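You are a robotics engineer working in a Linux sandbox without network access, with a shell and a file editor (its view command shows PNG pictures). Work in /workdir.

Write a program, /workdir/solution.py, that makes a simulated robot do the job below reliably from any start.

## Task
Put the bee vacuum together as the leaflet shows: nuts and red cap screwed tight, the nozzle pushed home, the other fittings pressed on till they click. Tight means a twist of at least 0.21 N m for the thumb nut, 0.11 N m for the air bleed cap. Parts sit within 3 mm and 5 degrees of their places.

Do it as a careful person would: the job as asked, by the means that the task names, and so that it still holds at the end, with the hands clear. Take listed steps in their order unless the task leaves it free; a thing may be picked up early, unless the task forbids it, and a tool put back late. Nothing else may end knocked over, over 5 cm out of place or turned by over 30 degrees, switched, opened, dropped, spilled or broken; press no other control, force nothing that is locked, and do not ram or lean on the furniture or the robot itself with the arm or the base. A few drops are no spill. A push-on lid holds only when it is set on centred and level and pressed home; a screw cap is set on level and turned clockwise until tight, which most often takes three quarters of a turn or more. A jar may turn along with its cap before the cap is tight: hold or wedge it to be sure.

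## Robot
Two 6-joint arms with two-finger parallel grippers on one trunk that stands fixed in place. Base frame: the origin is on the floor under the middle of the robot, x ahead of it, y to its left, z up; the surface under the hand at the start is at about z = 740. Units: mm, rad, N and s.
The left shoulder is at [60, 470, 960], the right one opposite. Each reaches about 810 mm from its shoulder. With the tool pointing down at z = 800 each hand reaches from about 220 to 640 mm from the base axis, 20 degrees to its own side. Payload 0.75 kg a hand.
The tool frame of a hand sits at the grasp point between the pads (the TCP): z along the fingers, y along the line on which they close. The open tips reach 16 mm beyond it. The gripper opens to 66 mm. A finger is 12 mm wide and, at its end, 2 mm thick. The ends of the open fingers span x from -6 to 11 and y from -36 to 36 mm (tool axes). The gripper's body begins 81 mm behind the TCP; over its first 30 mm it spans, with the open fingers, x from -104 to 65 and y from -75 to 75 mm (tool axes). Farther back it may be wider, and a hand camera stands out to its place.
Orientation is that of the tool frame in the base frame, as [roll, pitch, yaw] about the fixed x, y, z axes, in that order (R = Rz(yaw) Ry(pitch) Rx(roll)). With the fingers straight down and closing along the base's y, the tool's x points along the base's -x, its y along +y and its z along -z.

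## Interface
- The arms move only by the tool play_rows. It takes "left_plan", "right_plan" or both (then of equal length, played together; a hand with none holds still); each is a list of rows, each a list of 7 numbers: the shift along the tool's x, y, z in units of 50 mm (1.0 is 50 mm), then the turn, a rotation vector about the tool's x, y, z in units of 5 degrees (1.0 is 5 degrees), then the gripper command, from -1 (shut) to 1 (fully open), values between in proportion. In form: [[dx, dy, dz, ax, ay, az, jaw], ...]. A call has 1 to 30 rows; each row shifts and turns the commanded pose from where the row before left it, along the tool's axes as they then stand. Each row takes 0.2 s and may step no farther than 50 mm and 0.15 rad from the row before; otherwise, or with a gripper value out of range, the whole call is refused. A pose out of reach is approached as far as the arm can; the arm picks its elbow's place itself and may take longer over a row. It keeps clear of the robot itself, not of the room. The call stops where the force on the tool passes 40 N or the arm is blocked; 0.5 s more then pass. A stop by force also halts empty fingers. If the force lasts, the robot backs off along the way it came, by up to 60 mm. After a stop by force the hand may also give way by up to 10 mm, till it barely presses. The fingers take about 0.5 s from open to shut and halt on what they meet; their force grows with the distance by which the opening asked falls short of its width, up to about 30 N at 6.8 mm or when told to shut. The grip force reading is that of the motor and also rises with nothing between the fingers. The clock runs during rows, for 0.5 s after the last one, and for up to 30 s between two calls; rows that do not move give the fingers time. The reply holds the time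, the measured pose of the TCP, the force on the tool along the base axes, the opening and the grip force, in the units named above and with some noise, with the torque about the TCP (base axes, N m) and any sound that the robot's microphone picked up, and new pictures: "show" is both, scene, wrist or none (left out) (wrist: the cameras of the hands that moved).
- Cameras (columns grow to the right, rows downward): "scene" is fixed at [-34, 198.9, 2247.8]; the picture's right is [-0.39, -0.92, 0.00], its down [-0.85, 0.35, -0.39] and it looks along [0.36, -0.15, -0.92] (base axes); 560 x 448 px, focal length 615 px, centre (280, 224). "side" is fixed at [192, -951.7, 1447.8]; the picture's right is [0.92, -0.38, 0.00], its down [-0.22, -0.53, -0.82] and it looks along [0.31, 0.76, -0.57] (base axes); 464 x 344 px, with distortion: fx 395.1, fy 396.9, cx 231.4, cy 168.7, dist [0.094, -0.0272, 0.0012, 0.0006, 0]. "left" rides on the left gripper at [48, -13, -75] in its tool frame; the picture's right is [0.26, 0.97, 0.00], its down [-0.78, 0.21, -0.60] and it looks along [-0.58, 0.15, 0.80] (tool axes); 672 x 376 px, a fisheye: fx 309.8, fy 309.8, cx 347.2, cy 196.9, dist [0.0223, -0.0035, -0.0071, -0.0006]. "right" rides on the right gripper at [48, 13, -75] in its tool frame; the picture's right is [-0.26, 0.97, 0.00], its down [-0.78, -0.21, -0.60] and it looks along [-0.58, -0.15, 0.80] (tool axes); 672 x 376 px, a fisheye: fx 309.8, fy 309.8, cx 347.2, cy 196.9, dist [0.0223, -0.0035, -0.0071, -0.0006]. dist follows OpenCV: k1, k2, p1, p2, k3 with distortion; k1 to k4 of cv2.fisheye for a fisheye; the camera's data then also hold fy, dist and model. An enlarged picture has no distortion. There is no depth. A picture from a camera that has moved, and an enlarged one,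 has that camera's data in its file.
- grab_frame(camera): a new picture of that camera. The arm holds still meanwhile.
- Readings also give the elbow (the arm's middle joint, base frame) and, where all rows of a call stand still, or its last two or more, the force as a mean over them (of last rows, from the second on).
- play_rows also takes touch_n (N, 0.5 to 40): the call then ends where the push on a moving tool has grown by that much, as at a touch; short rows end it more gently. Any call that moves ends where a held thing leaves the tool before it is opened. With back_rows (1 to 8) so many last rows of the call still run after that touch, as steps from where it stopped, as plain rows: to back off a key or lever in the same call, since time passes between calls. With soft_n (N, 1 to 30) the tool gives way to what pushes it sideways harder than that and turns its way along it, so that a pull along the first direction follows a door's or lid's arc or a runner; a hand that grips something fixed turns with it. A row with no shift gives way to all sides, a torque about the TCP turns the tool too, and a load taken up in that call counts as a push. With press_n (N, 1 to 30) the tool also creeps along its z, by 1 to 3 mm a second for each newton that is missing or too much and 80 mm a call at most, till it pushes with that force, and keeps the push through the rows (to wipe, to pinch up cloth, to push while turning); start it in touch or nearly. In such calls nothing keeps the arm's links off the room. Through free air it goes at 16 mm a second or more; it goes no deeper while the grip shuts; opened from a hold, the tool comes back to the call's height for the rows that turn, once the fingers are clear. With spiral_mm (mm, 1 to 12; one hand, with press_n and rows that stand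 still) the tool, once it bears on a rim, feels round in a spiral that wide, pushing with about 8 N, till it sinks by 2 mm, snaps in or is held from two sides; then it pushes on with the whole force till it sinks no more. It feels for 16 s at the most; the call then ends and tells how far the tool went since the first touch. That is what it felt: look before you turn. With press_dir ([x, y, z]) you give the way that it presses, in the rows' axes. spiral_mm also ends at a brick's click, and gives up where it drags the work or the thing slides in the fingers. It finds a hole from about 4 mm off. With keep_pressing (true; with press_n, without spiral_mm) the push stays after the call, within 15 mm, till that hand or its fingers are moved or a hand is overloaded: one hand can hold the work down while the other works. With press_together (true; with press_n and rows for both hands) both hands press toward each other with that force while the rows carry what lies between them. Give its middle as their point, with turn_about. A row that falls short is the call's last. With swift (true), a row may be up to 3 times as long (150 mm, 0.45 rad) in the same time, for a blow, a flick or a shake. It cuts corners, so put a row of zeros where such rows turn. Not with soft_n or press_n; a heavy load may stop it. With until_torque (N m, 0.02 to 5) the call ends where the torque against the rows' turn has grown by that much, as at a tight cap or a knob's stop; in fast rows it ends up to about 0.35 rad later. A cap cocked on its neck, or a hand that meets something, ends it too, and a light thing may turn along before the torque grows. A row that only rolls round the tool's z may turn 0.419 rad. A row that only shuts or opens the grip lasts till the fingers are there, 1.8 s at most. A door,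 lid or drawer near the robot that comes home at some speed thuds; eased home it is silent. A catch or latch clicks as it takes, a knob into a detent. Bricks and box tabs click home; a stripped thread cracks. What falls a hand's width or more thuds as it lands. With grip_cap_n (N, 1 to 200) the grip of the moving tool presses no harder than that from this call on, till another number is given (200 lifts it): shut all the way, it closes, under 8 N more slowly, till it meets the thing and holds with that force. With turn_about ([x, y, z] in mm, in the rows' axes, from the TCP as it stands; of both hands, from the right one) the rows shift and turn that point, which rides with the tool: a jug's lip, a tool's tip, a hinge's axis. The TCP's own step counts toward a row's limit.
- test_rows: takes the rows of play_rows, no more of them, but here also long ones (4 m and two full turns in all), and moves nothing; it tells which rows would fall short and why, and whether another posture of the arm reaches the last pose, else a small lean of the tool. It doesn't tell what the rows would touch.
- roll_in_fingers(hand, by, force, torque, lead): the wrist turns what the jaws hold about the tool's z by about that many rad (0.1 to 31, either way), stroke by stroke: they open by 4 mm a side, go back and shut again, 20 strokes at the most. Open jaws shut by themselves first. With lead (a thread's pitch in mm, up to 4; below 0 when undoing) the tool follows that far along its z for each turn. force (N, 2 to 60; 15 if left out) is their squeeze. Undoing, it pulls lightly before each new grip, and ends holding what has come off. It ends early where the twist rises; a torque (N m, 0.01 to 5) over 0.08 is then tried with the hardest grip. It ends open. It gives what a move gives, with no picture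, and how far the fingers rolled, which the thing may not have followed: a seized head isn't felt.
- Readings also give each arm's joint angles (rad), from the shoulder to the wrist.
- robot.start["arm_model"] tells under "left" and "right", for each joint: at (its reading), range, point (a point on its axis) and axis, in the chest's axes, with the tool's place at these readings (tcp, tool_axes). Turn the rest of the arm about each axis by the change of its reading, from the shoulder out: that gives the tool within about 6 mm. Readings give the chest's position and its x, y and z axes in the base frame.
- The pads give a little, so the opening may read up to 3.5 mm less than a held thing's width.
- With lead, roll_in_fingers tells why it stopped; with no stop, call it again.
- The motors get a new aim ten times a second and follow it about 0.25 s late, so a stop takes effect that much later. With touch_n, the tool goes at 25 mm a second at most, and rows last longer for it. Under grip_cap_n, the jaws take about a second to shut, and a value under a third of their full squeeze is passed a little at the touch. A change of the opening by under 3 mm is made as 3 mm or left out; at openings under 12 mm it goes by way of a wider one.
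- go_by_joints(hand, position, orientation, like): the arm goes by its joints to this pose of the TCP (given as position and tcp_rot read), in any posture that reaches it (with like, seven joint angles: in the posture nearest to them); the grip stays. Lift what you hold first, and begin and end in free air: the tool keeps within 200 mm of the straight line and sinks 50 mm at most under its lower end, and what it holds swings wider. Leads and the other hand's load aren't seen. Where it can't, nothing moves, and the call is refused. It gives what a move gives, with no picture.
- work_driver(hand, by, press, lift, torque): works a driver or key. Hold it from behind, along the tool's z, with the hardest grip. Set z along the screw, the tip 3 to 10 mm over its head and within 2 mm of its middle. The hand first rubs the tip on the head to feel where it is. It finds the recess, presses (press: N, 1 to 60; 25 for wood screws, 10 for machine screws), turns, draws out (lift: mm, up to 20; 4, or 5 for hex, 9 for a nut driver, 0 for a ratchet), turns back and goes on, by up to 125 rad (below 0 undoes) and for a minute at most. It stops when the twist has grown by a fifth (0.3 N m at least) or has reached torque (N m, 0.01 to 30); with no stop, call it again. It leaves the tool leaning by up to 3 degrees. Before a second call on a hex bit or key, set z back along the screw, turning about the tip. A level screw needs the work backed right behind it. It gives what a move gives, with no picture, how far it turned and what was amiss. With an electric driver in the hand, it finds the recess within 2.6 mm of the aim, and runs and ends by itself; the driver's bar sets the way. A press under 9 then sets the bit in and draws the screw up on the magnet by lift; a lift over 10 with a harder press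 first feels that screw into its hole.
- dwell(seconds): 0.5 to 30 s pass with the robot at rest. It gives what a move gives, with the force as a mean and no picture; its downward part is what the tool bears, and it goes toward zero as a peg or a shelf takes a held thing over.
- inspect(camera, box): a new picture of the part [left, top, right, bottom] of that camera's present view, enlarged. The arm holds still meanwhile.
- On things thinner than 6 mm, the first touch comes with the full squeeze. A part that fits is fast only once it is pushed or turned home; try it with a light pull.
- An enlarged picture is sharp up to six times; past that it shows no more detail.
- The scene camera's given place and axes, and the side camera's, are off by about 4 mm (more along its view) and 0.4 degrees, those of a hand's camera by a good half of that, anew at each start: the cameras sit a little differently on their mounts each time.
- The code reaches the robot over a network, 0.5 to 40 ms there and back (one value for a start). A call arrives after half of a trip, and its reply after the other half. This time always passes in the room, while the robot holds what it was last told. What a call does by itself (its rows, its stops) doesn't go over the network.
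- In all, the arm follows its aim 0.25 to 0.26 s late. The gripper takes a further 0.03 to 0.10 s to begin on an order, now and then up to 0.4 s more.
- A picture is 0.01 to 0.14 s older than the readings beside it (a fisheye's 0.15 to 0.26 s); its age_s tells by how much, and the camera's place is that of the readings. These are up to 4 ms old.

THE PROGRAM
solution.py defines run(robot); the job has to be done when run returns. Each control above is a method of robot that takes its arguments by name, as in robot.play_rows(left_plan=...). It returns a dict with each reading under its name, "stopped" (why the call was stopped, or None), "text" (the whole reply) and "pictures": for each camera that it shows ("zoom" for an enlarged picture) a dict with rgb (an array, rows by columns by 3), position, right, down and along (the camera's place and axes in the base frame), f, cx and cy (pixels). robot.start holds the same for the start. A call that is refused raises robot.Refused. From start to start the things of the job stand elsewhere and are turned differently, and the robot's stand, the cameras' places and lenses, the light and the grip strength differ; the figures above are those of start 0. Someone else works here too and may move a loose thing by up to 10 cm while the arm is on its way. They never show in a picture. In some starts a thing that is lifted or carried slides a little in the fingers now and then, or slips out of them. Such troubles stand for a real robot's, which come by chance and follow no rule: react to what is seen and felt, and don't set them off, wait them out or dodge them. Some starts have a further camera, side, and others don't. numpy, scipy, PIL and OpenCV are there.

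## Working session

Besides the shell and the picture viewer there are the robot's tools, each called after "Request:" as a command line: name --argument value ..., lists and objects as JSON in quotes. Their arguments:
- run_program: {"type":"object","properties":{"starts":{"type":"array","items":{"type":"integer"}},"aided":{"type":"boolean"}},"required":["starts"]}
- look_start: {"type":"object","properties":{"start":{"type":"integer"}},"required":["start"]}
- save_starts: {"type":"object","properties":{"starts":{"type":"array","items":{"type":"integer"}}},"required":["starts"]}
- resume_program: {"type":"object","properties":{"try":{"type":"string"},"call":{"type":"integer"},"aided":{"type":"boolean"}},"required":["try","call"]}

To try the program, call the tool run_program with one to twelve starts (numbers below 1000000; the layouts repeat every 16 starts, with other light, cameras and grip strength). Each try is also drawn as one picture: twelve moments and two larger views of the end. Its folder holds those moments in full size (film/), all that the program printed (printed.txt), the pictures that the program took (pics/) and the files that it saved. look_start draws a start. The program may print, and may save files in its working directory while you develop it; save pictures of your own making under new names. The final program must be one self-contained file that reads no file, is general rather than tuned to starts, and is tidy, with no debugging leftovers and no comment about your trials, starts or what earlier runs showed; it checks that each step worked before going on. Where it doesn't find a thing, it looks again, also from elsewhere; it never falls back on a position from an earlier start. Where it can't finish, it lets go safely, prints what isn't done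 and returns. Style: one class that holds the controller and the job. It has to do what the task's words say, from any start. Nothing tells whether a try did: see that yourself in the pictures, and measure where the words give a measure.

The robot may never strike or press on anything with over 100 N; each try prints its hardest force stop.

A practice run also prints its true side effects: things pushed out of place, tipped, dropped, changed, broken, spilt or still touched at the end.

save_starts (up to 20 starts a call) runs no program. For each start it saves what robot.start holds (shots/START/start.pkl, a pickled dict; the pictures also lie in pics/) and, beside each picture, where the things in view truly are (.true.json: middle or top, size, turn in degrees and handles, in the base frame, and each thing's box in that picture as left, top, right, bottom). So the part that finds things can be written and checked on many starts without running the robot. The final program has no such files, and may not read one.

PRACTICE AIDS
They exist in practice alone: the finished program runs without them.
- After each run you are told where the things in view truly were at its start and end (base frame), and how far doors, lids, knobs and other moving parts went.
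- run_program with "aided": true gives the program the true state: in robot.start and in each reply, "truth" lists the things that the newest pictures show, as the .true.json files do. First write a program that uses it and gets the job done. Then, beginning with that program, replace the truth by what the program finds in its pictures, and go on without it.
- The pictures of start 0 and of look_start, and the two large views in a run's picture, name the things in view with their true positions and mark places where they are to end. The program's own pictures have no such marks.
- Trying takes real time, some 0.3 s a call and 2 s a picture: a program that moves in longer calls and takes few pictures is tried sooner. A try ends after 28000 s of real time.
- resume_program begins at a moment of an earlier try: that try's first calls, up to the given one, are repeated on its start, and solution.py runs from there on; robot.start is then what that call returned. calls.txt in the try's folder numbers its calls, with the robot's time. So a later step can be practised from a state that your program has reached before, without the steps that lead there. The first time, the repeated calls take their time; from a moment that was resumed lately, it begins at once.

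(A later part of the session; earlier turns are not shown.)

```bash
cd /workdir; cat src/g_handling.py src/h_screwing.py
```

```text
    # ------------------------------------------------------------ planning grasps

    def merit(self, hand, T, opening, obstacles, lift, way=(0, 0, 1)):
        """How well the hand works at pose T and up to lift from it along a way; under 4 it can't.

        A pose counts for less where a try has just gone wrong."""
        poses, room = (T, pose(None, lift * np.array(way)) @ T, T @ at(z=-45)), 25.0
        for P in poses:
            room = min(room, hand_room(hand, P, opening, obstacles))
            if room < 4:
                return room
        merit = 4 + (room - 3) * np.exp(-0.5 * max(strain(hand, P) for P in poses))
        for troubled, P in self.troubles:
            if troubled == hand and norm(P[:3, 3] - T[:3, 3]) < 110 and norm(P[:3, :3] - T[:3, :3]) < 0.3:
                merit = min(merit, LEAST_MERIT + 0.3 * (merit - LEAST_MERIT))
        return merit

    def taking(self, hand, thing, grasp, origin):
        """The best merit for taking the thing from an origin, and the pose alike to it that has this merit."""
        opening, obstacles = opening_for(thing.kind, grasp), self.obstacles(thing)
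        return max(((self.merit(hand, T @ grasp, opening, obstacles, 25), T) for T in alike(thing.kind, origin)), key=FIRST)

    def putting(self, hand, thing, grasp, place, lift):
        """The same for putting it in a place, along its own axis unless it lies."""
        opening, obstacles = width_for(thing.kind, grasp) + 3, self.obstacles(thing)
        way = place[:3, 2] if thing.kind == 'nozzle' else (0, 0, 1)
        return max(((self.merit(hand, T @ grasp, opening, obstacles, lift, way), T) for T in alike(thing.kind, place)), key=FIRST)

    def plan(self, thing, place, tilts, hands=HANDS, lift=20, origin=None):
        """The hand, grasp and poses by which the thing best gets to a place, from where it is or from an origin; or None."""
        plans = []
        for hand in hands:
            for grasp, awkwardness in grasps(hand, thing.kind, tilts):
                take, start = self.taking(hand, thing, grasp, thing.T if origin is None else origin)
                put, end = self.putting(hand, thing, grasp, place, lift) if take >= LEAST_MERIT else (0, None)
                if put >= LEAST_MERIT:
                    plans.append(Record(hand=hand, grasp=grasp, start=start, end=end,
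                                        merit=np.log((take - 4) * (put - 4)) - 0.03 * awkwardness))
        return max(plans, key=lambda plan: plan.merit, default=None)

    def givers(self, thing):
        """The hands that can take the thing in some way."""
        return [hand for hand in HANDS
                if any(self.taking(hand, thing, grasp, thing.T)[0] >= LEAST_MERIT for grasp, _ in grasps(hand, thing.kind, None))]

    def takers(self, thing, place):
        """The hands that can fit the thing in its place."""
        spec = PARTS[thing.kind]
        return [hand for hand in HANDS if any(self.putting(hand, thing, grasp, place, spec.lift)[0] >= LEAST_MERIT
                                              for grasp, _ in grasps(hand, thing.kind, spec.tilts))]

    # ------------------------------------------------------------ taking and placing

    def expect(self, hand, thing, within, yaw=None):
        thing.lost = not self.look_at(hand, thing, within, yaw)
        if thing.lost:
            raise RuntimeError(f'the {thing.kind} is not where it was seen')

    def approach(self, hand, thing, grasp, opening):
        """Brings the open fingers round a thing, looking twice on the way. Tells whether the grasp suits what is seen."""
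        clear = free_of(SHAPES[thing.kind], grasp, opening)
        self.take_turn(hand)
        self.arms[hand].opening = opening
        self.travel(hand, thing.T @ grasp @ at(z=-clear - 45))
        self.expect(hand, thing, 25)
        if self.merit(hand, thing.T @ grasp, opening, self.obstacles(thing), 20) < 1:
            return False
        self.glide(hand, thing.T @ grasp @ at(z=-clear))
        self.expect(hand, thing, 6)
        self.settle(hand, thing.T @ grasp @ at(z=-clear), 1.5, 2.5)
        self.glide(hand, thing.T @ grasp, 12)
        if self.settle(hand, thing.T @ grasp, 0.9, 0.9) > 3:
            raise RuntimeError(f'the fingers do not get round the {thing.kind}')
        return True

    def lay_hold(self, hand, thing, grasp):
        arm, width = self.arms[hand], width_for(thing.kind, grasp)
        if not self.approach(hand, thing, grasp, opening_for(thing.kind, grasp)):
            return False
        self.grip(hand, 0)
        if not width - 6 < self.width(hand) < width + 5:
            thing.lost = on_table(thing)
            raise RuntimeError(f'the fingers shut to {self.width(hand)} mm on the {thing.kind}')
        arm.held, arm.grasp, arm.source = thing, inv(thing.T) @ self.tool(hand), thing.T
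        arm.grasp = pose(None, (grasp[:3, 3] - arm.grasp[:3, 3]) @ grasp[:3, 1] * grasp[:3, 1]) @ arm.grasp
        return True

    def take(self, thing, plan):
        """Lifts a thing. Tells whether it did; if not, the thing stands otherwise than the plan supposed."""
        thing.T = plan.start
        if not self.lay_hold(plan.hand, thing, plan.grasp):
            return False
        self.glide(plan.hand, raised(self.goal(plan.hand), 25), 10)
        self.check_hold(plan.hand)
        return True

    def check_hold(self, hand, view=None):
        """Sees how the held thing sits in the fingers."""
        arm = self.arms[hand]
        thing, shape = arm.held, SHAPES[arm.held.kind]
        thing.T = self.tool(hand) @ inv(arm.grasp)
        view = view or self.look(hand, self.points_of(thing), 6)
        T = view.tool @ inv(arm.grasp)
        doubt = (2, 2, 2, 0.05, 0.05, 0.05)
        found = best_fit(view, shape, T, doubt, [view.fingers])
        if found.share < 0.85:
            pinch = view.tool @ PINCH
            slides = [pinch @ step((x, 0, z, 0, swing, 0)) @ inv(pinch) @ T for x in span(6, 1) for z in span(6, 1)
                      for swing in span(14, 2) * DEG]
            slides += [T @ at(yaw=twist) for twist in span(18, 2) * DEG if not PARTS[thing.kind].round]
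            slid = best_fit(view, shape, search(view, shape, T, np.array(slides), [view.fingers])[0], doubt, [view.fingers])
            found = slid if slid.share > found.share + 0.05 else found
        if found.share < GOOD_SHARE:
            raise RuntimeError(f'the {thing.kind} is not seen in the fingers')
        arm.grasp, thing.T = inv(found.T) @ view.tool, found.T

    def let_go(self, hand, rise=40):
        """Opens the fingers as far as there is room for, and draws them back."""
        arm = self.arms[hand]
        thing, T, width = arm.held, self.tool(hand), self.width(hand)
        obstacles = self.obstacles()
        arm.held = None
        self.grip(hand, next((min(66, width + more) for more in (18, 14, 10, 7)
                              if hand_room(hand, T, width + more, obstacles) > 6), min(66, width + 5)))
        self.glide(hand, self.goal(hand) @ at(z=-rise), 14)

    def line_up(self, hand, base, seat, before):
        """Holds the part so far before its seat, by what the hand's camera sees of it and of the base.

        Returns the part's pose at the seat."""
        arm = self.arms[hand]
        seen = PARTS[arm.held.kind].wide or base.kind == 'board'  # these were sighted beforehand
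        for _ in range(3):
            self.check_hold(hand)
            seen |= self.look_at(hand, base, 5)
            if not seen:
                raise RuntimeError(f'the {base.kind} is not where it was seen')
            place = base.seen @ inv(base.seat) @ seat
            T = place @ at(z=before) @ arm.grasp
            far = norm(self.tool(hand)[:3, 3] - T[:3, 3])
            if far > 2:
                self.glide(hand, T, 8)
            if far < 12:
                break
        self.settle(hand, T, 0.5, 1.5, inv(arm.grasp)[:3, 3], place[:3, :3])
        return place

    def carry_to(self, hand, base, seat, lift, hover=0.0):
        """Brings the held part to lift before a seat, provided that the hand has room there as it holds the part."""
        arm, place = self.arms[hand], base.T @ inv(base.seat) @ seat
        self.travel(hand, place @ at(z=lift) @ arm.grasp)
        self.check_hold(hand)
        if hand_room(hand, place @ at(z=hover) @ arm.grasp, self.width(hand), self.obstacles()) < -2:
            raise RuntimeError(f'the {arm.held.kind} has slid too far in the fingers')

    def insert(self, hand, base, seat, entry, force):
        """Brings the held part into a seat, feeling round where it lands on the rim. Returns how far it stays short."""
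        arm = self.arms[hand]
        for aside in FEELING_ROUND:
            place = self.line_up(hand, base, seat @ at(*aside), entry + 3)
            short = self.press(hand, place @ arm.grasp, force, -place[:3, 2], entry)
            if short < entry - 2.5:
                return short
            self.glide(hand, place @ at(z=entry + 8) @ arm.grasp, 8)
        raise RuntimeError(f'the {arm.held.kind} does not enter its seat')

    def measure(self, hand, thing, base):
        """Sees a part that has been put on, together with its base. Returns its pose on the can, or None."""
        self.look_at(hand, base, 5)
        found = self.find_in(self.look(hand, self.points_of(thing), 8), thing, 5, 0 if PARTS[thing.kind].round else 0.1,
                             (5, 5, 5, 0.1, 0.1, 0.1))
        if found.share < GOOD_SHARE:
            return None
        thing.T = found.T
        return base.seat @ inv(base.seen) @ found.T

    def sight(self, hand, base, T):
        """Looks at a base with the empty hand from where it will bring a part that hides it."""
        self.take_turn(hand)
        self.arms[hand].opening = 66
        self.travel(hand, T)
        self.expect(hand, base, 20)

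    def deck(self):
        """The part by which the can is seen and moved."""
        plate = self.thing('plate')
        return plate if plate.built else self.thing('can')

    # ------------------------------------------------------------ shifting parts on the table

    def lane(self, width, room):
        """The part of the table over which the can slides to its site, with so much room round that."""
        circles = [circle(radius, 0, T)[1][0] for radius, T in ((width, self.thing('can').T), (room, SITE))]
        return hull_of(np.vstack(circles))

    def set_down(self, hand, end):
        """Stands the held thing at this pose on the table, or the elbow on the peg."""
        arm = self.arms[hand]
        thing = arm.held
        if thing.kind == 'elbow' and lean_of(end) < 0.2:
            board = self.thing('board')
            seat = PEG @ at(yaw=yaw_of(inv(board.T) @ end))
            self.carry_to(hand, board, seat, 38)
            self.insert(hand, board, seat, 16, 3)
            end = end @ LEAN_ON_PEG if not lean_of(end) else end
        else:
            self.travel(hand, raised(end @ arm.grasp, 20))
            with suppress(RuntimeError):
                self.check_hold(hand)
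            self.press(hand, end @ arm.grasp, 2)
        self.let_go(hand, 50)
        thing.T = pose(end[:3, :3], (*thing.T[:2, 3], end[2, 3]))

    def free_spots(self, thing, giver, taker, off_lane=False):
        """Places on the table where there is room for the thing and both hands may reach it, the likeliest first."""
        radius = disc_of(SHAPES[thing.kind], ORIGIN)[2] * (2 if thing.kind == 'elbow' or toppled(thing) else 1)
        low, high = self.table + ((radius + 15,), (-radius - 15,))
        spots = np.mgrid[low[0]:min(high[0], 720):15, low[1]:high[1]:15].reshape(2, -1).T
        taken = [hull_of(self.points_of(other)) for other in self.things if other is not thing]
        room = np.min([outside(hull, spots) for hull in taken + [self.lane(110, 145)] * off_lane], axis=0) - radius
        spots, room = spots[room > 12], room[room > 12]
        away = {hand: np.linalg.norm(spots - shoulder(hand)[:2], axis=1) for hand in HANDS}
        cost = (np.maximum(abs(away[taker] - 450) - 70, 0) + 0.6 * np.maximum(away[giver] - 560, 0) - np.minimum(room, 60)
                + 0.1 * np.linalg.norm(spots - thing.T[:2, 3], axis=1) + 0.6 * np.maximum(low[0] + 50 - spots[:, 0], 0))
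        chosen = []
        for spot in spots[np.argsort(cost)]:
            if len(chosen) < 12 and all(norm(spot - other) > 50 for other in chosen):
                chosen.append(spot)
        return chosen

    def stands(self, thing, giver, taker, off_lane=False):
        """Poses at which the thing can stand while a hand takes it anew."""
        if thing.kind == 'elbow':
            return [upright(self.thing('board').T @ PEG @ at(yaw=turn * DEG)) for turn in range(0, 360, 20)]
        if thing.kind == 'nozzle':
            return [self.thing('board').T @ CRADLE]
        return [at(x, y, TABLE, yaw_of(thing.T) + turn * DEG) for x, y in self.free_spots(thing, giver, taker, off_lane)
                for turn in ((0, 45, 90, 135) if thing.kind == 'battery' else (0,))]

    def staging(self, thing, place, off_lane=False):
        """A plan that brings the thing to a spot from which it can be put in its place."""
        spec, options = PARTS[thing.kind], []
        for giver, taker in product(self.givers(thing), self.takers(thing, place)):
            enough = len(options) + (3 if spec.round else 8)
            for spot in self.stands(thing, giver, taker, off_lane):
                left = spot @ (LEAN_ON_PEG if thing.kind == 'elbow' else ORIGIN)
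                second = len(options) < enough and self.plan(thing, place, spec.tilts, [taker], spec.lift, left)
                first = second and self.plan(thing, spot, None, [giver], 38 if thing.kind == 'elbow' else 20)
                if first:
                    options.append((first.merit + second.merit, first))
        return max(options, key=FIRST, default=(0, None))[1]

    def easing(self, thing):
        """A plan that brings the thing at least to where it is easier to take.

        The elbow is laid with its bend towards the arm, and what has toppled is laid so that it can be stood up."""
        for hand in self.givers(thing):
            choices = [self.stands(thing, hand, hand)]
            for x, y in self.free_spots(thing, hand, hand)[:4] if thing.kind == 'elbow' else ():
                wanted = np.arctan2(*(shoulder(hand)[:2] - (x, y))[::-1]) - np.arctan2(thing.T[1, 2], thing.T[0, 2])
                choices.append([pose(rot(z=wanted + turn) @ thing.T[:3, :3], (x, y, thing.T[2, 3])) for turn in (0, 0.5, -0.5)])
            for x, y in self.free_spots(thing, hand, hand)[:8] if toppled(thing) else ():
                outward, rest = np.arctan2(*((x, y) - shoulder(hand)[:2])[::-1]), resting(thing.kind, ON_SIDE)
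                ends = [at(x, y, TABLE, outward + turn * DEG) @ rest for turn in (0, 45, -45, 90, -90)]
                choices.append(end for end in ends if self.plan(thing, at(x, y, TABLE, outward), None, [hand], 20, end))
            for ends in choices:
                plans = [plan for end in islice(ends, 18) if (plan := self.plan(thing, end, None, [hand], 38))]
                if plans:
                    return max(plans, key=lambda plan: plan.merit)
        return None

    def shift(self, thing, plan):
        if thing.kind == 'elbow' and lean_of(plan.end) < 0.2:
            board = self.thing('board')
            self.sight(plan.hand, board, board.T @ pose(down(), (20, 0, 120)))
        if self.take(thing, plan):
            self.set_down(plan.hand, plan.end)

    def fetch(self, thing, seat):
        """Takes a thing so that it can be put in its seat, if need be by way of another spot.

        Returns the hand and the seat, turned as suits that hand."""
        spec, can = PARTS[thing.kind], self.thing('can')
        for _ in range(8):
            place = can.T @ seat @ at(z=spec.hover)
            plan = self.plan(thing, place, spec.tilts, HANDS, spec.lift)
            if plan:
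                if spec.wide:
                    self.sight(plan.hand, self.deck(), raised(plan.end @ plan.grasp, 70))
                if not self.take(thing, plan):
                    continue
                _, end = self.putting(plan.hand, thing, self.arms[plan.hand].grasp, can.T @ seat @ at(z=spec.hover), spec.lift)
                return plan.hand, inv(can.T) @ end @ at(z=-spec.hover)
            plan = self.staging(thing, place)
            if not plan and self.deck() is can and not self.at_site():
                self.bring_can()
            elif plan := plan or self.easing(thing):
                self.shift(thing, plan)
            else:
                break
        raise RuntimeError(f'no hand can bring the {thing.kind} to its place')

    # ------------------------------------------------------------ moving the can

    def can_path(self, target):
        start = self.thing('can').T
        shift, turn = (target[:3, 3] - start[:3, 3]) * (1, 1, 0), wrap(yaw_of(target) - yaw_of(start))
        count = 2 + int(max(norm(shift), 100 * abs(turn)) / 15)
        return [pose(None, s * shift) @ start @ at(yaw=s * turn) for s in np.linspace(0, 1, count)]

    def at_site(self):
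        way = gap(self.thing('can').T, SITE)
        return norm(way[:2]) < 9 and abs(way[5]) < 7 * DEG

    def bring_can(self):
        """Clears the way and slides the can to its site."""
        for thing in self.things * 2:
            if thing.built or thing.kind in FIXTURES or self.at_site():
                continue
            in_lane = outside(self.lane(88, 115), self.points_of(thing)[::3]).min() < 0
            if in_lane or norm(thing.T[:2, 3] - SITE[:2, 3]) < 170:
                seat = LUGS[0] @ PLATE_TOP if thing.kind == 'nut' else PARTS[thing.kind].seat
                plan = self.staging(thing, SITE @ seat @ at(z=PARTS[thing.kind].hover), off_lane=True)
                if plan:
                    self.shift(thing, plan)
                elif in_lane:
                    raise RuntimeError(f'the {thing.kind} is in the way of the can')
        self.move_can()

    def move_can(self):
        """Slides the can over the table, in as many pulls as it takes."""
        can = self.thing('can')
        for _ in range(8):
            if self.at_site():
                return
            path, options = self.can_path(SITE), []
            obstacles = self.obstacles(*[thing for thing in self.things if thing.built])
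            for hand in HANDS:
                for grasp in LUG_GRASPS:
                    merits, last = [], joints(hand, can.T @ grasp)
                    for T in path:
                        merit, q = self.merit(hand, T @ grasp, 46, obstacles, 40), joints(hand, T @ grasp)
                        if merit < 6 or abs(q - last).max() > 1:
                            break
                        merits.append(merit)
                        last = q
                    if len(merits) > 1:
                        options.append((len(merits) + min(merits) / 30 - grasp[2, 2], len(merits), hand, grasp))
            if not options:
                break
            _, count, hand, grasp = max(options, key=FIRST)
            if not self.approach(hand, can, grasp, 46):
                continue
            self.grip(hand, 0)
            grasp, poses = inv(can.T) @ raised(self.goal(hand), 3), self.can_path(path[count - 1])
            self.haul(hand, [joints(hand, between(A, B, s) @ grasp) for A, B in zip(poses, poses[1:]) for s in (0.5, 1)])
            self.move_thing(can, upright(self.tool(hand) @ inv(grasp), can.T[2, 3]))
            self.let_go(hand, 90)
            self.expect(hand, can, 30, 0.4)
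        raise RuntimeError('the can could not be brought to its place')

    # ------------------------------------------------------------ threads

    def twist(self, hand):
        """The torque with which the hand turns clockwise, seen from above."""
        return self.reading[hand + '_wrist_torque'][2]

    def wound_back(self, hand, T, start=-STROKE / 2):
        """Tool pose T, rolled to where a stroke begins."""
        return T @ at(yaw=start - joints(hand, T)[5])

    def find_stud(self, hand, seat):
        """Looks past the held nut at its stud, which has play in the plate's hole. Returns the seat on that stud."""
        plate, shape = self.thing('plate'), SHAPES['stud']
        self.travel(hand, self.thing('can').T @ seat @ at(z=36) @ self.arms[hand].grasp @ at(-17))
        self.expect(hand, plate, 10)
        T = plate.seen @ inv(plate.seat) @ seat
        view = self.look(hand, apply(T, shape.points), 6)
        found = best_fit(view, shape, search(view, shape, T, around(T, 2, 0.2))[0], (1, 1, 0.15, 0.005, 0.005, 0.01))
        return seat @ at(*gap(T, found.T)[:2]) if found.share > GOOD_SHARE else seat

    def start_thread(self, hand, middle):
        """Sets the held part on its thread and turns it till it withstands a light pull."""
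        arm, can, plate = self.arms[hand], self.thing('can'), self.thing('plate')
        thing = arm.held
        entry = PARTS[thing.kind].entry
        for aside in FEELING_ROUND[:7]:
            seat = upright(inv(can.T) @ self.wound_back(hand, can.T @ middle @ arm.grasp) @ inv(arm.grasp))
            seat = at(*middle[:3, 3], yaw_of(seat))
            seat = (self.find_stud(hand, seat) if thing.kind == 'nut' else seat) @ at(*np.multiply(aside, 0.5))
            self.carry_to(hand, plate, seat, entry + 20)
            if norm(inv(arm.grasp)[:2, 3]) > 2.5 or arm.grasp[2, 2] > -np.cos(4 * DEG):
                raise RuntimeError(f'the {thing.kind} sits askew in the fingers')
            self.press(hand, self.line_up(hand, plate, seat, entry + 3) @ arm.grasp, 3, keep=True)
            self.roll(hand, STROKE, 0.2, until_torque=SEATING_TWIST + 0.05)
            low = self.tool(hand)
            self.glide(hand, raised(low, 7), 3)
            self.check_hold(hand)
            self.look_at(hand, plate, 8, lean=0.05)
            place = inv(plate.seen @ inv(plate.seat) @ seat) @ thing.T
            self.trace(place)
            if place[2, 3] < entry + 1:
                self.glide(hand, low, 3)
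                arm.held = None
                self.build_in(thing, seat)
                self.grip(hand, PARTS[thing.kind].width + 16)
                return
            self.glide(hand, raised(low, 25), 10)
            self.roll(hand, -STROKE)
        raise RuntimeError(f'the {thing.kind} does not take on its thread')

    def reach_over(self, thing):
        """Brings open fingers round a part that is on its thread. Returns the hand."""
        spec, obstacles = PARTS[thing.kind], self.obstacles(thing)

        def around_it(hand, height):
            return self.wound_back(hand, pose(down(), apply(thing.T, (0, 0, spec.pinch + height))) @ at(z=-10))

        hand = max(HANDS, key=lambda hand: hand_room(hand, around_it(hand, 26), spec.width + 18, obstacles))
        self.take_turn(hand)
        self.arms[hand].opening = spec.width + 18
        self.travel(hand, around_it(hand, 26))
        self.expect(hand, self.thing('plate'), 10)
        self.look_at(hand, thing, 8)
        self.settle(hand, around_it(hand, 26), 2, 3)
        self.glide(hand, around_it(hand, 2), 10)
        return hand

    def regrip(self, hand, thing, start, forth=0.3):
        """Rolls the open fingers back and shuts them on a part that is on its thread, so far forth of the wrist's axis."""
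        spec, middle = PARTS[thing.kind], at(forth, 0, 10)
        self.roll(hand, start - self.angles(hand)[5])
        if not self.look_at(hand, thing, 6) or norm((thing.T - self.tool(hand) @ middle)[:2, 3]) > 7:
            raise RuntimeError(f'the {thing.kind} is not seen between the fingers')
        T = self.wound_back(hand, pose(down(), apply(thing.T, (0, 0, spec.pinch))), start) @ inv(middle)
        self.follow(hand, [joints(hand, T)] * 2)
        if self.settle(hand, T, 0.6, 1.2, middle[:3, 3]) > 2.5:
            raise RuntimeError(f'the fingers do not get round the {thing.kind}')
        self.grip(hand, 0)
        if abs(self.width(hand) - spec.width + 1.5) > 3:
            raise RuntimeError(f'the fingers shut to {self.width(hand)} mm on the {thing.kind}')

    def ungrip(self, hand, thing):
        thing.T = pose(thing.T[:3, :3], apply(self.tool(hand), (0, 0, 10 + PARTS[thing.kind].pinch)))
        self.grip(hand, PARTS[thing.kind].width + 16)

    def stroke(self, hand, thing):
        """Turns a part on by one stroke of the wrist. Tells whether it met a stop."""
        self.regrip(hand, thing, -STROKE / 2)
        stopped = self.roll(hand, STROKE, 0.25, until_torque=SEATING_TWIST)
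        self.ungrip(hand, thing)
        return stopped

    def twist_up(self, hand, thing):
        """Turns a seated part by small steps until the wrist feels well over the twist asked for. Tells whether it did.

        The pads lie across the arm's stiff direction, so that the part is not pushed out between them."""
        wanted = PARTS[thing.kind].tight + WRIST_FRICTION + TWIST_MARGIN
        self.regrip(hand, thing, -2.0, 1.5)
        for _ in range(30):
            missing = wanted - self.twist(hand)
            if missing <= 0 or self.angles(hand)[5] > -0.3 or self.roll(hand, np.clip(missing, 0.06, 0.2), 0.05):
                break
            self.trace(hand)
        tight = self.twist(hand) >= wanted and not self.reading['stopped']
        self.roll(hand, -0.7 * np.clip(self.twist(hand), 0, wanted))
        self.ungrip(hand, thing)
        return tight

    def tighten(self, hand, thing):
        for _ in range(12):
            if (thing.fast or self.stroke(hand, thing)) and self.twist_up(hand, thing):
                thing.fast = True
                return
            thing.fast = False
        raise RuntimeError(f'the {thing.kind} does not get tight')
```

```bash
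cd /workdir; cat src/i_job.py; cat dev.py
```

```text
    # ------------------------------------------------------------ surveying the table

    def scene_view(self):
        """The scene camera's picture, put together from enlarged parts, with both arms out of the way."""
        for hand in HANDS:
            self.park(hand)
        whole = self.call('grab_frame', camera='scene')['pictures']['scene']
        size = np.array(whole['rgb'].shape[1::-1])
        tile = size // 3 + 2
        corners = [(size - tile) * (column, row) // 2 for row in range(3) for column in range(3)]
        tiles = [self.call('inspect', camera='scene', box=np.r_[corner, corner + tile].tolist()) for corner in corners]
        picture = stitch(whole, [reply['pictures']['zoom'] for reply in tiles], 3)
        return make_view(picture, pose(None, self.scene_shift) @ camera_pose(picture))

    def hand_views(self):
        """Pictures of the table from high above it, taken by one hand after the other."""
        for hand in HANDS:
            for x, y, heading in ((300, 640, 0), (300, 400, 0), (300, 150, 0), (400, 150, -1.3), (400, 330, 1.3)):
                self.arms[hand].opening = 66
                self.travel(hand, pose(down(heading * SIDE[hand], -0.1), (x, y * SIDE[hand], 1030)))
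                yield self.hand_picture(hand, [150, 0, 545, 375])
            self.park(hand)

    def find_things(self, view):
        """Looks all over the table for the things that are sought: the large ones first, then among what they leave."""
        tones = tones_of(view, pixels_over(view, MID_TABLE if self.table is None else self.table, TABLE))
        if self.table is None:
            self.table = table_extent(view, tones)
        for by_colour in (True, False):
            for thing in [thing for thing in self.parts if thing.sought and (by_colour or thing.kind not in FIXTURES)]:
                others = [other for other in self.things if not other.sought and not other.lost]
                colour = coloured(tones, COLOURS[thing.kind]) if by_colour else unlike_wood(tones)
                colour = colour * pixels_beside(view, [other for other in others if not (other.built and thing.built)])
                poses = [thing.seat] if thing.built else rests(thing.kind, thing.lost and thing.T is not None)
                found = spot(view, colour, thing.kind, poses, self.table,
                             [(SHAPES[other.kind], other.T) for other in others], 0.55 if by_colour else 0.7)
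                if found:
                    self.move_thing(thing, found.T)
                    thing.sought = thing.lost = False

    def survey(self):
        """Finds the loose parts and the can, unless they are still where they were; the hands look for what stays lost."""
        view, astray = self.scene_view(), [thing for thing in self.things if thing.lost and not thing.built]
        for thing in self.parts:
            if thing.kind in FIXTURES or thing.T is None:
                thing.sought = thing.T is None and thing.kind in COLOURS
            elif thing.lost:
                thing.sought = not thing.built or thing is self.deck()
            else:
                thing.sought = ((on_table(thing) or thing is self.deck())
                                and not still_there(view, thing.kind, thing.T, self.obstacles(thing)))
        self.find_things(view)
        for thing in self.parts:
            thing.sought &= thing.lost and thing.kind not in FIXTURES
        views = self.hand_views()
        while missing := [thing.kind for thing in self.parts if thing.sought]:
            view = next(views, None)
            if view is None:
                raise RuntimeError(f"the {' and the '.join(missing)} cannot be found")
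            self.find_things(view)
        board = self.thing('board')
        if board.T is None:
            board.T = upright(self.thing('nozzle').T @ inv(CRADLE), TABLE)
        for thing in astray:
            self.see_how_it_lies(thing)

    def see_how_it_lies(self, thing):
        """Looks from near by which way up a thing is."""
        poses, middle = rests(thing.kind, True), apply(thing.T, filling(SHAPES[thing.kind])).mean(0)
        hand = min(HANDS, key=lambda hand: norm(middle - shoulder(hand)))
        T = self.viewpoint(hand, thing, 0, 0.2, 190)
        if len(poses) > 1 and T is not None:
            self.take_turn(hand)
            self.arms[hand].opening = 66
            self.travel(hand, T)
            view = self.look(hand, self.points_of(thing), 20)
            found = max(fits_at(view, thing.kind, poses, *middle[:2], self.blockers(view, thing), 16), key=evidence)
            if found.share > GOOD_SHARE:
                thing.T = found.T

    # ------------------------------------------------------------ the steps of the leaflet

    def put_on(self, kind):
        """Sets a part in its seat and, if it is one that clicks, presses it home."""
        thing, spec = self.thing(kind), PARTS[kind]
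        seat = self.thing('cage').seat @ at(z=94) if kind == 'cage top' else spec.seat
        if not thing.built and sits(kind, self.thing('can').T @ seat, thing.T):
            self.build_in(thing, seat)
        if not thing.built:
            hand, seat = self.fetch(thing, seat)
            base, clicks = self.deck(), self.clicks
            self.carry_to(hand, base, seat, spec.lift, spec.hover)
            if spec.lift > spec.entry + 30:
                place = self.line_up(hand, base, seat, spec.lift - 22)
                self.glide(hand, place @ at(z=spec.entry + 8) @ self.arms[hand].grasp, 12)
            short = self.insert(hand, base, seat, spec.entry, spec.force)
            thing.fast = self.clicks > clicks
            self.let_go(hand, 60)
            found = self.measure(hand, thing, base)
            if not thing.fast and (found is None or not sits(kind, seat, found, short)):
                raise RuntimeError(f'the {kind} does not sit in its seat')
            if found is not None and kind in ('cage', 'elbow'):  # these have play
                off = gap(seat, found)
                seat = seat @ (at(*off[:2]) if kind == 'cage' else at(yaw=off[5]))
            self.build_in(thing, seat)
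        if spec.thumb and not thing.fast:
            self.thumb(thing)

    def thumb(self, thing):
        """Presses a part home with the fingertips."""
        spec, obstacles, tips = PARTS[thing.kind], self.obstacles(thing), at(3.5, 0, 16)
        point, opening = spec.thumb
        headings = (90, 270) if thing.kind == 'elbow' else range(0, 360, 30)
        options = [(hand, pose(down(heading * DEG, tilt * DEG), point) @ inv(tips), tilt)
                   for hand in HANDS for heading in headings for tilt in STEEP]
        hand, grasp, _ = max(options, key=lambda o: self.merit(o[0], thing.T @ o[1], opening, obstacles, 30) - 0.2 * o[2])
        self.take_turn(hand)
        self.arms[hand].opening = 66
        self.travel(hand, raised(thing.T @ grasp, 45))
        self.expect(hand, self.deck(), 10)
        self.look_at(hand, thing, 6)
        self.grip(hand, opening)
        for force in (spec.force, spec.force + 5):
            self.glide(hand, raised(thing.T @ grasp, 10), 10)
            self.settle(hand, raised(thing.T @ grasp, 10), 1.0, 2.0)
            clicks = self.clicks
            self.press(hand, thing.T @ grasp, force)
            if self.clicks > clicks:
                break
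        self.glide(hand, raised(thing.T @ grasp, 45), 14)
        self.grip(hand, 66)
        found = self.measure(hand, thing, self.deck())
        if self.clicks == clicks and (found is None or norm(found[:3, 3] - thing.seat[:3, 3]) > 2):
            raise RuntimeError(f'the {thing.kind} does not click home')
        thing.fast = True

    def start_nut(self, lug):
        """Runs a nut down its stud, but not yet tight, which would tip the plate."""
        seat = lug @ PLATE_TOP
        nuts = [thing for thing in self.things if thing.kind == 'nut']
        nut = next((nut for nut in nuts if nut.built and norm(nut.seat[:3, 3] - seat[:3, 3]) < 10), None)
        if nut:
            hand = self.reach_over(nut)
        else:
            nut = min((nut for nut in nuts if not nut.built), key=lambda nut: norm(nut.T[:3, 3] - shoulder('left')))
            hand, seat = self.fetch(nut, seat)
            self.start_thread(hand, seat)
            for _ in range(4):
                self.stroke(hand, nut)
        self.leave_thread(hand)

    def screw_tight(self, thing):
        hand = self.reach_over(thing)
        self.tighten(hand, thing)
        self.leave_thread(hand)
        found = self.measure(hand, thing, self.thing('plate'))
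        if found is not None and norm(found[:3, 3] - thing.seat[:3, 3]) > 3:
            raise RuntimeError(f'the {thing.kind} is tight before it is down')

    def leave_thread(self, hand):
        self.glide(hand, raised(self.tool(hand), 45))
        self.look_at(hand, self.thing('plate'), 12)

    def start_cap(self):
        cap = self.thing('cap')
        if not cap.built:
            hand, seat = self.fetch(cap, PARTS['cap'].seat)
            self.start_thread(hand, seat)
            self.leave_thread(hand)

    def slide(self, hand, place):
        """Slides the held nozzle along the tube, so gently that the elbow stays on. Returns how far it is short of home."""
        arm, way, entry = self.arms[hand], -place[:3, 2], PARTS['nozzle'].entry
        aside, push, stalls, felt = np.zeros(3), 0.0, 0, []
        depth = aim = (arm.held.T[:3, 3] - place[:3, 3]) @ way
        for _ in range(90):
            free = depth < -entry - 1
            aim = aim + 2 if free else max(aim, min(aim + 1, depth + 1.5))
            self.follow(hand, [joints(hand, pose(None, aside + aim * way) @ place @ arm.grasp)] * 3, push * way)
            miss = place[:3, 3] - arm.held.T[:3, 3]
            before, depth = depth, -miss @ way
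            felt.append(-self.force(hand) @ way)
            self.trace(hand, place @ arm.grasp, depth, push, felt[-1])
            stalls = stalls + 1 if depth - before < 0.35 and aim - depth > (4 if free else 1.2) else 0
            near = depth > -2
            if self.popped or depth > 1.2 or (near and (stalls > 1 or felt[-1] > np.median(felt[-8:]) + 1.2)):
                break
            if stalls > 1 and (free or push > 3.2):
                break
            if free:
                aside += np.clip(0.5 * (miss + depth * way), -0.6, 0.6)
            elif stalls and not near:
                push += 0.5
        self.follow(hand, [joints(hand, pose(None, aside + depth * way) @ place @ arm.grasp)] * 3)
        return -depth

    def push_nozzle_on(self):
        nozzle, elbow, spec = self.thing('nozzle'), self.thing('elbow'), PARTS['nozzle']
        seat = elbow.seat @ NOZZLE_SEAT
        if not elbow.fast:
            self.thumb(elbow)
        self.popped = False
        if not nozzle.built:
            hand, seat = self.fetch(nozzle, seat)
            self.carry_to(hand, elbow, seat, spec.lift)
            for aside in FEELING_ROUND:
                place = self.line_up(hand, elbow, seat @ at(*aside), spec.entry + 14)
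                if self.slide(hand, place) < spec.entry - 8:
                    break
                self.glide(hand, place @ at(z=spec.entry + 14) @ self.arms[hand].grasp, 4)
                if self.popped:
                    elbow.fast = False
                    raise RuntimeError('the elbow has come loose')
            else:
                raise RuntimeError('the nozzle does not go on the tube')
        elif not nozzle.fast:
            plan = self.plan(nozzle, nozzle.T, spec.tilts)
            if plan:
                hand, nozzle.T = plan.hand, plan.start
            if not plan or not self.lay_hold(hand, nozzle, plan.grasp):
                raise RuntimeError('no hand reaches the nozzle')
            self.look_at(hand, elbow, 5)
            place = elbow.seen @ NOZZLE_SEAT
            self.slide(hand, place @ at(yaw=yaw_of(inv(place) @ nozzle.T)))
        else:
            return
        self.build_in(nozzle, inv(self.thing('can').T) @ nozzle.T)
        self.let_go(hand, 60)
        elbow.fast = not self.popped
        found = self.measure(hand, nozzle, elbow)
        if found is not None:
            nozzle.seat = found
        nozzle.fast = elbow.fast and gap(seat, nozzle.seat)[2] < 1.8
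        if not nozzle.fast:
            raise RuntimeError('the nozzle is not home' if elbow.fast else 'the elbow has come loose')

    def steps(self):
        nuts = [thing for thing in self.parts if thing.kind == 'nut']
        return [('finding the parts', self.survey), ('calibrating the arms', self.calibrate),
                *[(kind, partial(self.put_on, kind)) for kind in ('cage', 'cage top', 'ring')],
                ('placing the can', self.bring_can), ('plate', partial(self.put_on, 'plate')),
                *[(f'nut {k + 1}', partial(self.start_nut, lug)) for k, lug in enumerate(LUGS)],
                *[(f'tightening nut {k + 1}', partial(self.screw_tight, nut)) for k, nut in enumerate(nuts)],
                *[(f'checking nut {k + 1}', partial(self.screw_tight, nut)) for k, nut in enumerate(nuts)],
                ('cap', self.start_cap), ('tightening the cap', partial(self.screw_tight, self.thing('cap'))),
                *[(kind, partial(self.put_on, kind)) for kind in ('filter', 'motor', 'battery', 'muffler', 'elbow')],
                ('nozzle', self.push_nozzle_on)]

    # ------------------------------------------------------------ when something goes wrong

    def free_hand(self, hand):
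        """Puts back what the hand holds, or opens it, and draws it away."""
        arm = self.arms[hand]
        thing = arm.held
        if thing and not thing.built and self.width(hand) > width_for(thing.kind, arm.grasp) - 6:
            on_can = thing.T[2, 3] > TABLE + 60 and norm(thing.T[:2, 3] - self.thing('can').T[:2, 3]) < 130
            self.glide(hand, pose(None, 40 * (thing.T[:3, 2] if on_can else np.array([0, 0, 1]))) @ self.tool(hand), 10)
            self.set_down(hand, arm.source)
        elif thing or self.tool(hand)[2, 3] < 1000:
            self.let_go(hand, 60)
            if thing and not thing.built:
                thing.lost = not self.fell_on_can(hand, thing)

    def fell_on_can(self, hand, thing):
        """Looks whether a thing that has slipped from the hand lies on the can below it."""
        spec = PARTS[thing.kind]
        if norm(thing.T[:2, 3] - self.thing('can').T[:2, 3]) > 130:
            return False
        thing.T = pose(thing.T[:3, :3], (*thing.T[:2, 3], TABLE + spec.seat[2, 3] + 5))
        found = self.find_in(self.look(hand, self.points_of(thing), 25), thing, 20, 0 if spec.round else 0.2,
                             (10, 10, 8, 0.15, 0.15, 0.2), span(9, 3))
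        thing.T = found.T
        return found.share > SURE_SHARE and found.count > 40

    def clear_hands(self):
        for hand in HANDS:
            for _ in range(3):
                with suppress(RuntimeError, self.robot.Refused):
                    self.free_hand(hand)
                    break

    def attempt(self, step):
        """Does a step; after trouble it frees the hands, looks at the table anew and tries again."""
        self.troubles = []
        for failures in range(TRIES):
            try:
                if failures:
                    self.clear_hands()
                    self.survey()
                return step()
            except (RuntimeError, self.robot.Refused) as trouble:
                if failures == TRIES - 1 or self.reading['clock'] > PATIENCE:
                    raise
                self.troubles += [(hand, self.goal(hand)) for hand in HANDS]
                print(f'Trying again, since {trouble}.')

    def assemble(self):
        left = self.steps()
        for hand in HANDS:
            self.anchor(hand)
        try:
            while left:
                self.attempt(left[0][1])
                left.pop(0)
        except (RuntimeError, self.robot.Refused) as trouble:
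            print(f"Giving up, since {trouble}. Not done: {', '.join(name for name, _ in left)}.")
            self.clear_hands()
        else:
            print('The bee vacuum is put together.')
        for hand in HANDS:
            with suppress(RuntimeError, self.robot.Refused):
                self.park(hand)


def run(robot):
    BeeVacuumJob(robot).assemble()
"""development wrapper: logging, overlays, checkpoints"""
import glob,pickle,time,os,sys,traceback,json
SRC=''.join(open(f).read() for f in sorted(glob.glob('/workdir/src/*.py')))
exec(compile(SRC,'/workdir/job.py','exec'))
np.set_printoptions(precision=2,suppress=True,linewidth=200)
NAMES={'vacuum can':'can','mesh catch cage':'cage','seal ring':'ring','vacuum top plate':'plate','fan filter':'filter','suction nozzle':'nozzle','catch cage top':'cage top','thumb nut':'nut','air bleed cap':'cap','fan motor':'motor','exhaust muffler':'muffler','battery pack':'battery','inlet elbow':'elbow'}
CENTRE={'can':(0,13.5,68),'plate':(0,13.5,13.2),'cage':(0,0,50),'cage top':(0,0,11),'ring':(0,0,4),'nut':(0,0,8),'cap':(0,0,8),'filter':(0,0,9),'motor':(0,0,37.5),'battery':(0,0,25),'muffler':(0,0,13),'nozzle':(0,0,45),'elbow':(0,-28.5,34.5)}
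def true_pose(t):
    k=NAMES[t['name']];R=rot(z=t['yaw']*DEG)
    if k=='elbow': R=R@(rot(x=t['tilt']*DEG) if t['tilt']<50 else rot(y=t['tilt']*DEG))
    if k=='nozzle': R=rot(z=(t['yaw']+90)*DEG)@rot(y=-np.pi/2)
    return pose(R,t['centre'])@pose(None,-np.array(CENTRE[k]))
class Proxy:
    def __init__(s,robot): s.r=robot;s.n=0;s.start=robot.start;s.Refused=robot.Refused;s.truth={};s.note(robot.start)
    def note(s,r):
        if r.get('truth'):
            seen={}
            for t in r['truth']:
                if t['name'] in NAMES: seen.setdefault(NAMES[t['name']],[]).append(t)
            s.truth.update(seen);s.fresh=seen
    def __getattr__(s,name):
        f=getattr(s.r,name)
        def g(**k):
            if time.time()-T0>WATCH or s.n>3500: print('!! WATCHDOG');raise SystemError
            r=f(**k);s.n+=1;s.note(r)
            if name not in('inspect','grab_frame'):
                fr=[x.name for x in traceback.extract_stack()[-12:-1] if x.filename.endswith('job.py')]
                LOGF.write(json.dumps(dict(n=s.n,name=name,ov=len(FITS),st='>'.join(fr),k={a:b for a,b in k.items() if 'plan' not in a},h=[a[:-5] for a in k if 'plan' in a],rows=max([len(b) for a,b in k.items() if 'plan' in a]+[0]),r={a:b for a,b in r.items() if a not in('pictures','truth','text')},aim={h:joints(h,a.aim).round(4).tolist() for h,a in getattr(s,'arms',{}).items()}),default=lambda o:np.asarray(o).tolist())+'\n');LOGF.flush()
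            extra=[l for l in r['text'].split('\n') if not l.startswith(('clock','left_','right_','chest','left joints','right joints','truth','picture','saved')) and l.strip()] if name not in('inspect','grab_frame') else []
            if extra and (VERBOSE or r.get('stopped') or 'heard' in r['text'] or 'reach' in r['text']): print(f'  [{s.n} {name}]',' | '.join(extra)[:400])
            return r
        return g
_best_fit=best_fit;FITS=[]
def best_fit(view,shape,T,doubt,blockers=()):
    r=_best_fit(view,shape,T,doubt,blockers);name=next((n for n,s in SHAPES.items() if s is shape),'other')
    if not hasattr(view,'id'): view.id=len(FITS);FITS.append(0);view.fits={}
    view.fits[name]=(shape,r,blockers);im=view.rgb.copy()
    for i,(n,(sh,rr,bl)) in enumerate(view.fits.items()):
        P,u,nn=visible_edges(view,sh,rr.T,bl)
        if len(u):
            ro=sh.rough*view.f/norm(apply(rr.T,P.mean(0))-view.camera[:3,3]);d,w=nearest_edges(view,u,nn,3+1.5*ro)
            for p,dd,ww in zip(u,d,w): cv2.circle(im,(int(p[0]*16),int(p[1]*16)),22,(0,255,0) if abs(dd)<1.3+1.3*ro and ww>0 else (255,0,255),-1,cv2.LINE_AA,4)
        cv2.putText(im,'%s %.2f %d'%(n,rr.share,rr.count),(4,40+18*i),0,.6,(255,255,0),2)
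    os.makedirs('ov',exist_ok=True);cv2.imwrite('ov/%03d.jpg'%view.id,im[...,::-1]);r.id=view.id
    if VERBOSE: print('    fit ov%03d %s %.2f n%d'%(view.id,name,r.share,r.count),r.T[:3,3].round(1),'lean %.1f'%(lean_of(r.T)/DEG))
    return r
VERBOSE=0;LOG=None;STRICT=0;T0=time.time();WATCH=42*60
class Dev(BeeVacuumJob):
    base=0;done=0;stop_after=99
    def steps(s):
        def wrap_(k,name,f):
            def g():
                print(f'# {k} {name}: call {s.base+s.robot.n} clock {s.reading["clock"]:.0f} cpu {time.process_time():.0f} ov{len(FITS)}',flush=True)
                f();s.done=k+1
                if s.robot.truth and k<2: s.compare('can','plate','nut',fresh=True)
                elif s.robot.truth and name.split()[0] not in('checking',): s.rel(*[kd for kd in PARTS if kd==name or (kd in('nut','cap') and kd in name.split())])
                s.save('%02d'%s.done)
            return g
        return [(name,wrap_(k,name,f)) for k,(name,f) in enumerate(super().steps())][s.done:s.stop_after+1]
    def attempt(s,step):
        def g():
            try: step()
            except (RuntimeError,s.robot.Refused) as e:
                tb=traceback.extract_tb(e.__traceback__);print(f'!! call {s.base+s.robot.n} ov{len(FITS)}','>'.join(f.name for f in tb[2:]),e,flush=True)
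                s.save('err%d'%(s.base+s.robot.n))
                if STRICT: s.snap('fail');raise SystemError
                raise
        return super().attempt(g)
    def shift(s,th,plan):
        print(' shift',th.kind,plan.hand,'to',plan.end[:2,3].round());super().shift(th,plan)
    def insert(s,h,*a):
        r=super().insert(h,*a);print('   inserted, short %.1f'%r,'clicks',s.clicks);return r
    def held_truth(s,h,tag=''):
        th=s.arms[h].held;s.robot.grab_frame(camera=h);t=s.robot.truth[th.kind][0];T=s.tool(h)@inv(s.arms[h].grasp)
        print('   held',tag,'true',t['centre'],t['yaw'],t['tilt'],'mine',apply(T,CENTRE[th.kind]).round(1),'%.1f %.1f'%(yaw_of(T)/DEG,lean_of(T)/DEG))
    def compare(s,*kinds,fresh=False):
        if fresh: s.robot.grab_frame(camera='scene')
        for th in s.things:
            if (kinds and th.kind not in kinds) or th.kind not in s.robot.truth: continue
            c=apply(th.T,CENTRE[th.kind]);t=min(s.robot.truth[th.kind],key=lambda t:norm(c-t['centre']))
            print('   truth',th.kind,t['centre'],'yaw',t['yaw'],'tilt',t['tilt'],'mine-true',c-t['centre'],'' if PARTS[th.kind].round else 'dyaw %.1f'%(wrap(yaw_of(th.T)-t['yaw']*DEG)/DEG))
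    def trace(s,*a):
        if not VERBOSE: return
        if isinstance(a[0],str) and len(a)==1: print('     q5 %.2f twist'%s.angles(a[0])[5],s.twist(a[0]));return
        if len(a)==1: print('   trace',a[0][:3,3],'lean %.1f'%(lean_of(a[0])/DEG));return
        h,T,depth,push,felt=a
        if VERBOSE: print('     press d %.1f push %.0f felt %.1f side'%(depth,push,felt),(s.tool(h)[:2,3]-T[:2,3]).round(1),s.force(h)[:2].round(0))
    def settle(s,h,T,*a,**k):
        n=s.robot.n;s.settling=T;r=super().settle(h,T,*a,**k);s.settling=None
        if VERBOSE: print('    settle',s.robot.n-n,'left %.2f'%r)
        return r
    def take(s,th,p):
        h,g=p.hand,p.grasp;print(' take',th.kind,h,'at',p.start[:3,3].round(),'lean %.0f tilt %.0f merit %.1f'%(lean_of(p.start)/DEG,np.arccos(-(p.start@g)[2,2])/DEG,p.merit),'call',s.base+s.robot.n,flush=True);r=super().take(th,p)
        if r: print('   width',s.width(h),'grasp off',(gap(g,s.arms[h].grasp)*[1,1,1,1/DEG,1/DEG,1/DEG]).round(1))
        else: print('   ?? REPLAN',th.T[:3,3])
        return r
    def measure(s,h,th,base):
        r=super().measure(h,th,base);print('   measured',th.kind,None if r is None else (r[:3,3].round(2),'lean %.1f'%(lean_of(r)/DEG)));return r
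    def rel(s,*kinds):
        s.robot.grab_frame(camera='scene');C=true_pose(s.robot.truth['can'][0])
        if not kinds: print('   TRUE can',C[:3,3].round(1),'yaw %.0f'%(yaw_of(C)/DEG))
        for k in kinds:
            for t in s.robot.truth[k]:
                r=inv(C)@true_pose({**t,'tilt':t['tilt'] if k=='elbow' else 0})
                if norm(r[:2,3])<200: print('   TRUE on can',k,r[:3,3].round(1),'tilt',t['tilt'],'yaw %.0f'%(yaw_of(r)/DEG))
    settling=None
    def follow(s,h,path,*a,**k):
        if s.settling is None or VERBOSE<2: return super().follow(h,path,*a,**k)
        q0=s.angles(h);g0=s.arms[h].goal.copy();l0=s.arms[h].lag.copy();want=joints(h,s.settling)-q0;super().follow(h,path,*a,**k)
        print('      want',want/DEG,'cmd',(s.arms[h].goal-g0)/DEG,'got',(s.angles(h)-q0)/DEG,'miss',(s.settling[:3,3]-s.tool(h)[:3,3]).round(1),'lag',l0[:3].round(1))
    def play_rows(s,h,rows,**k):
        super().play_rows(h,rows,**k)
        if LOG is not None: LOG.append((h,joints(h,s.arms[h].aim),joints(h,s.read(h)),s.force(h),np.array(s.reading[h+'_wrist_torque'])))
    def haul(s,h,path):
        super().haul(h,path);print('   haul',h,'left',gap(s.tool(h),forward(h,path[-1]))*[1,1,1,1/DEG,1/DEG,1/DEG],'clock',s.reading['clock'])
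    def observe(s,h,P,pitch=10,turns=range(-90,91,15),dists=(220,260,300,340)):
        o=OTHER[h];pts=np.r_[HAND_BODY,[p for b in(0,25,50) for p in finger_corners(66,b)]];O=apply(s.tool(o),pts);best=[]
        for dist in dists:
            for turn in turns:
                az=np.arctan2(*(P-shoulder(h))[1::-1])+turn*DEG;R=down(az,(90-36-pitch)*DEG);cam=s.arms[h].mount
                d=R@cam[:3,2];T=pose(R,P-dist*d-R@cam[:3,3]);gapo=np.linalg.norm(apply(T,pts)[:,None]-O,axis=2).min()
                if hand_room(h,T,66,s.obstacles())>15 and gapo>70: best.append((dist+abs(turn)/3,dist,turn,gapo,T))
        _,dist,turn,g,T=min(best,key=lambda b:b[0]);print('observe',dist,turn,g);s.arms[h].opening=66
        s.travel(h,T@at(z=-60));s.glide(h,T)
    def shot(s,h,P,tag,r=25):
        v=s.look(h,P+r*np.r_[np.eye(3),-np.eye(3)],0);os.makedirs('ov',exist_ok=True);cv2.imwrite(f'ov/o_{tag}.jpg',v.rgb[...,::-1]);return v
    def snap(s,tag,P=None,r=130,cams=('side','scene')):
        P=s.thing('can').T[:3,3]+[0,0,130] if P is None else P
        for cam in cams:
            c=s.robot.start['pictures'].get(cam)
            if c is None: continue
            d=P-c['position'];z=d@c['along'];u=c['cx']+c['f']*(d@c['right'])/z;v=c['cy']+c['f']*(d@c['down'])/z;k=c['f']*r/z;H,W=c['rgb'].shape[:2]
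            p=s.robot.inspect(camera=cam,box=[int(max(0,u-k)),int(max(0,v-k)),int(min(W,u+k)),int(min(H,v+k))])['pictures']['zoom'];os.makedirs('ov',exist_ok=True);cv2.imwrite(f'ov/s_{tag}_{cam}.jpg',p['rgb'][...,::-1])
    def save(s,tag):
        n=s.base+s.robot.n;pass
        d={k:v for k,v in s.__dict__.items() if k not in('robot','reading')};d['reading']={k:v for k,v in s.reading.items() if k not in('pictures','truth')}
        pickle.dump((d,n,{k:v for k,v in s.robot.start.items() if k in('pictures','arm_model')},s.robot.truth),open(f'ck_{tag}.pkl','wb'))
    @classmethod
    def load(cls,robot,path):
        d,n,start,truth=pickle.load(open(path,'rb'));s=cls.__new__(cls);s.__dict__.update(d);s.base=n;s.robot=robot
        robot.start={**robot.start,**start};robot.truth={**truth,**robot.truth}
        for a in s.arms.values(): a.bias=np.zeros(6)
        return s

def main(robot,ck=None,stop_after=99):
    global LOGF
    LOGF=open('log.jsonl','w');r=Proxy(robot);s=Dev.load(r,ck) if ck else Dev(r);s.stop_after=stop_after;r.arms=s.arms
    try: s.assemble()
    except SystemError: pass
    except Exception: print('!! CRASH',traceback.format_exc()[-1200:]);s.save('crash')
    print('end: call',s.base+r.n,'clock',s.reading['clock'],'cpu %.0f'%time.process_time())
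```

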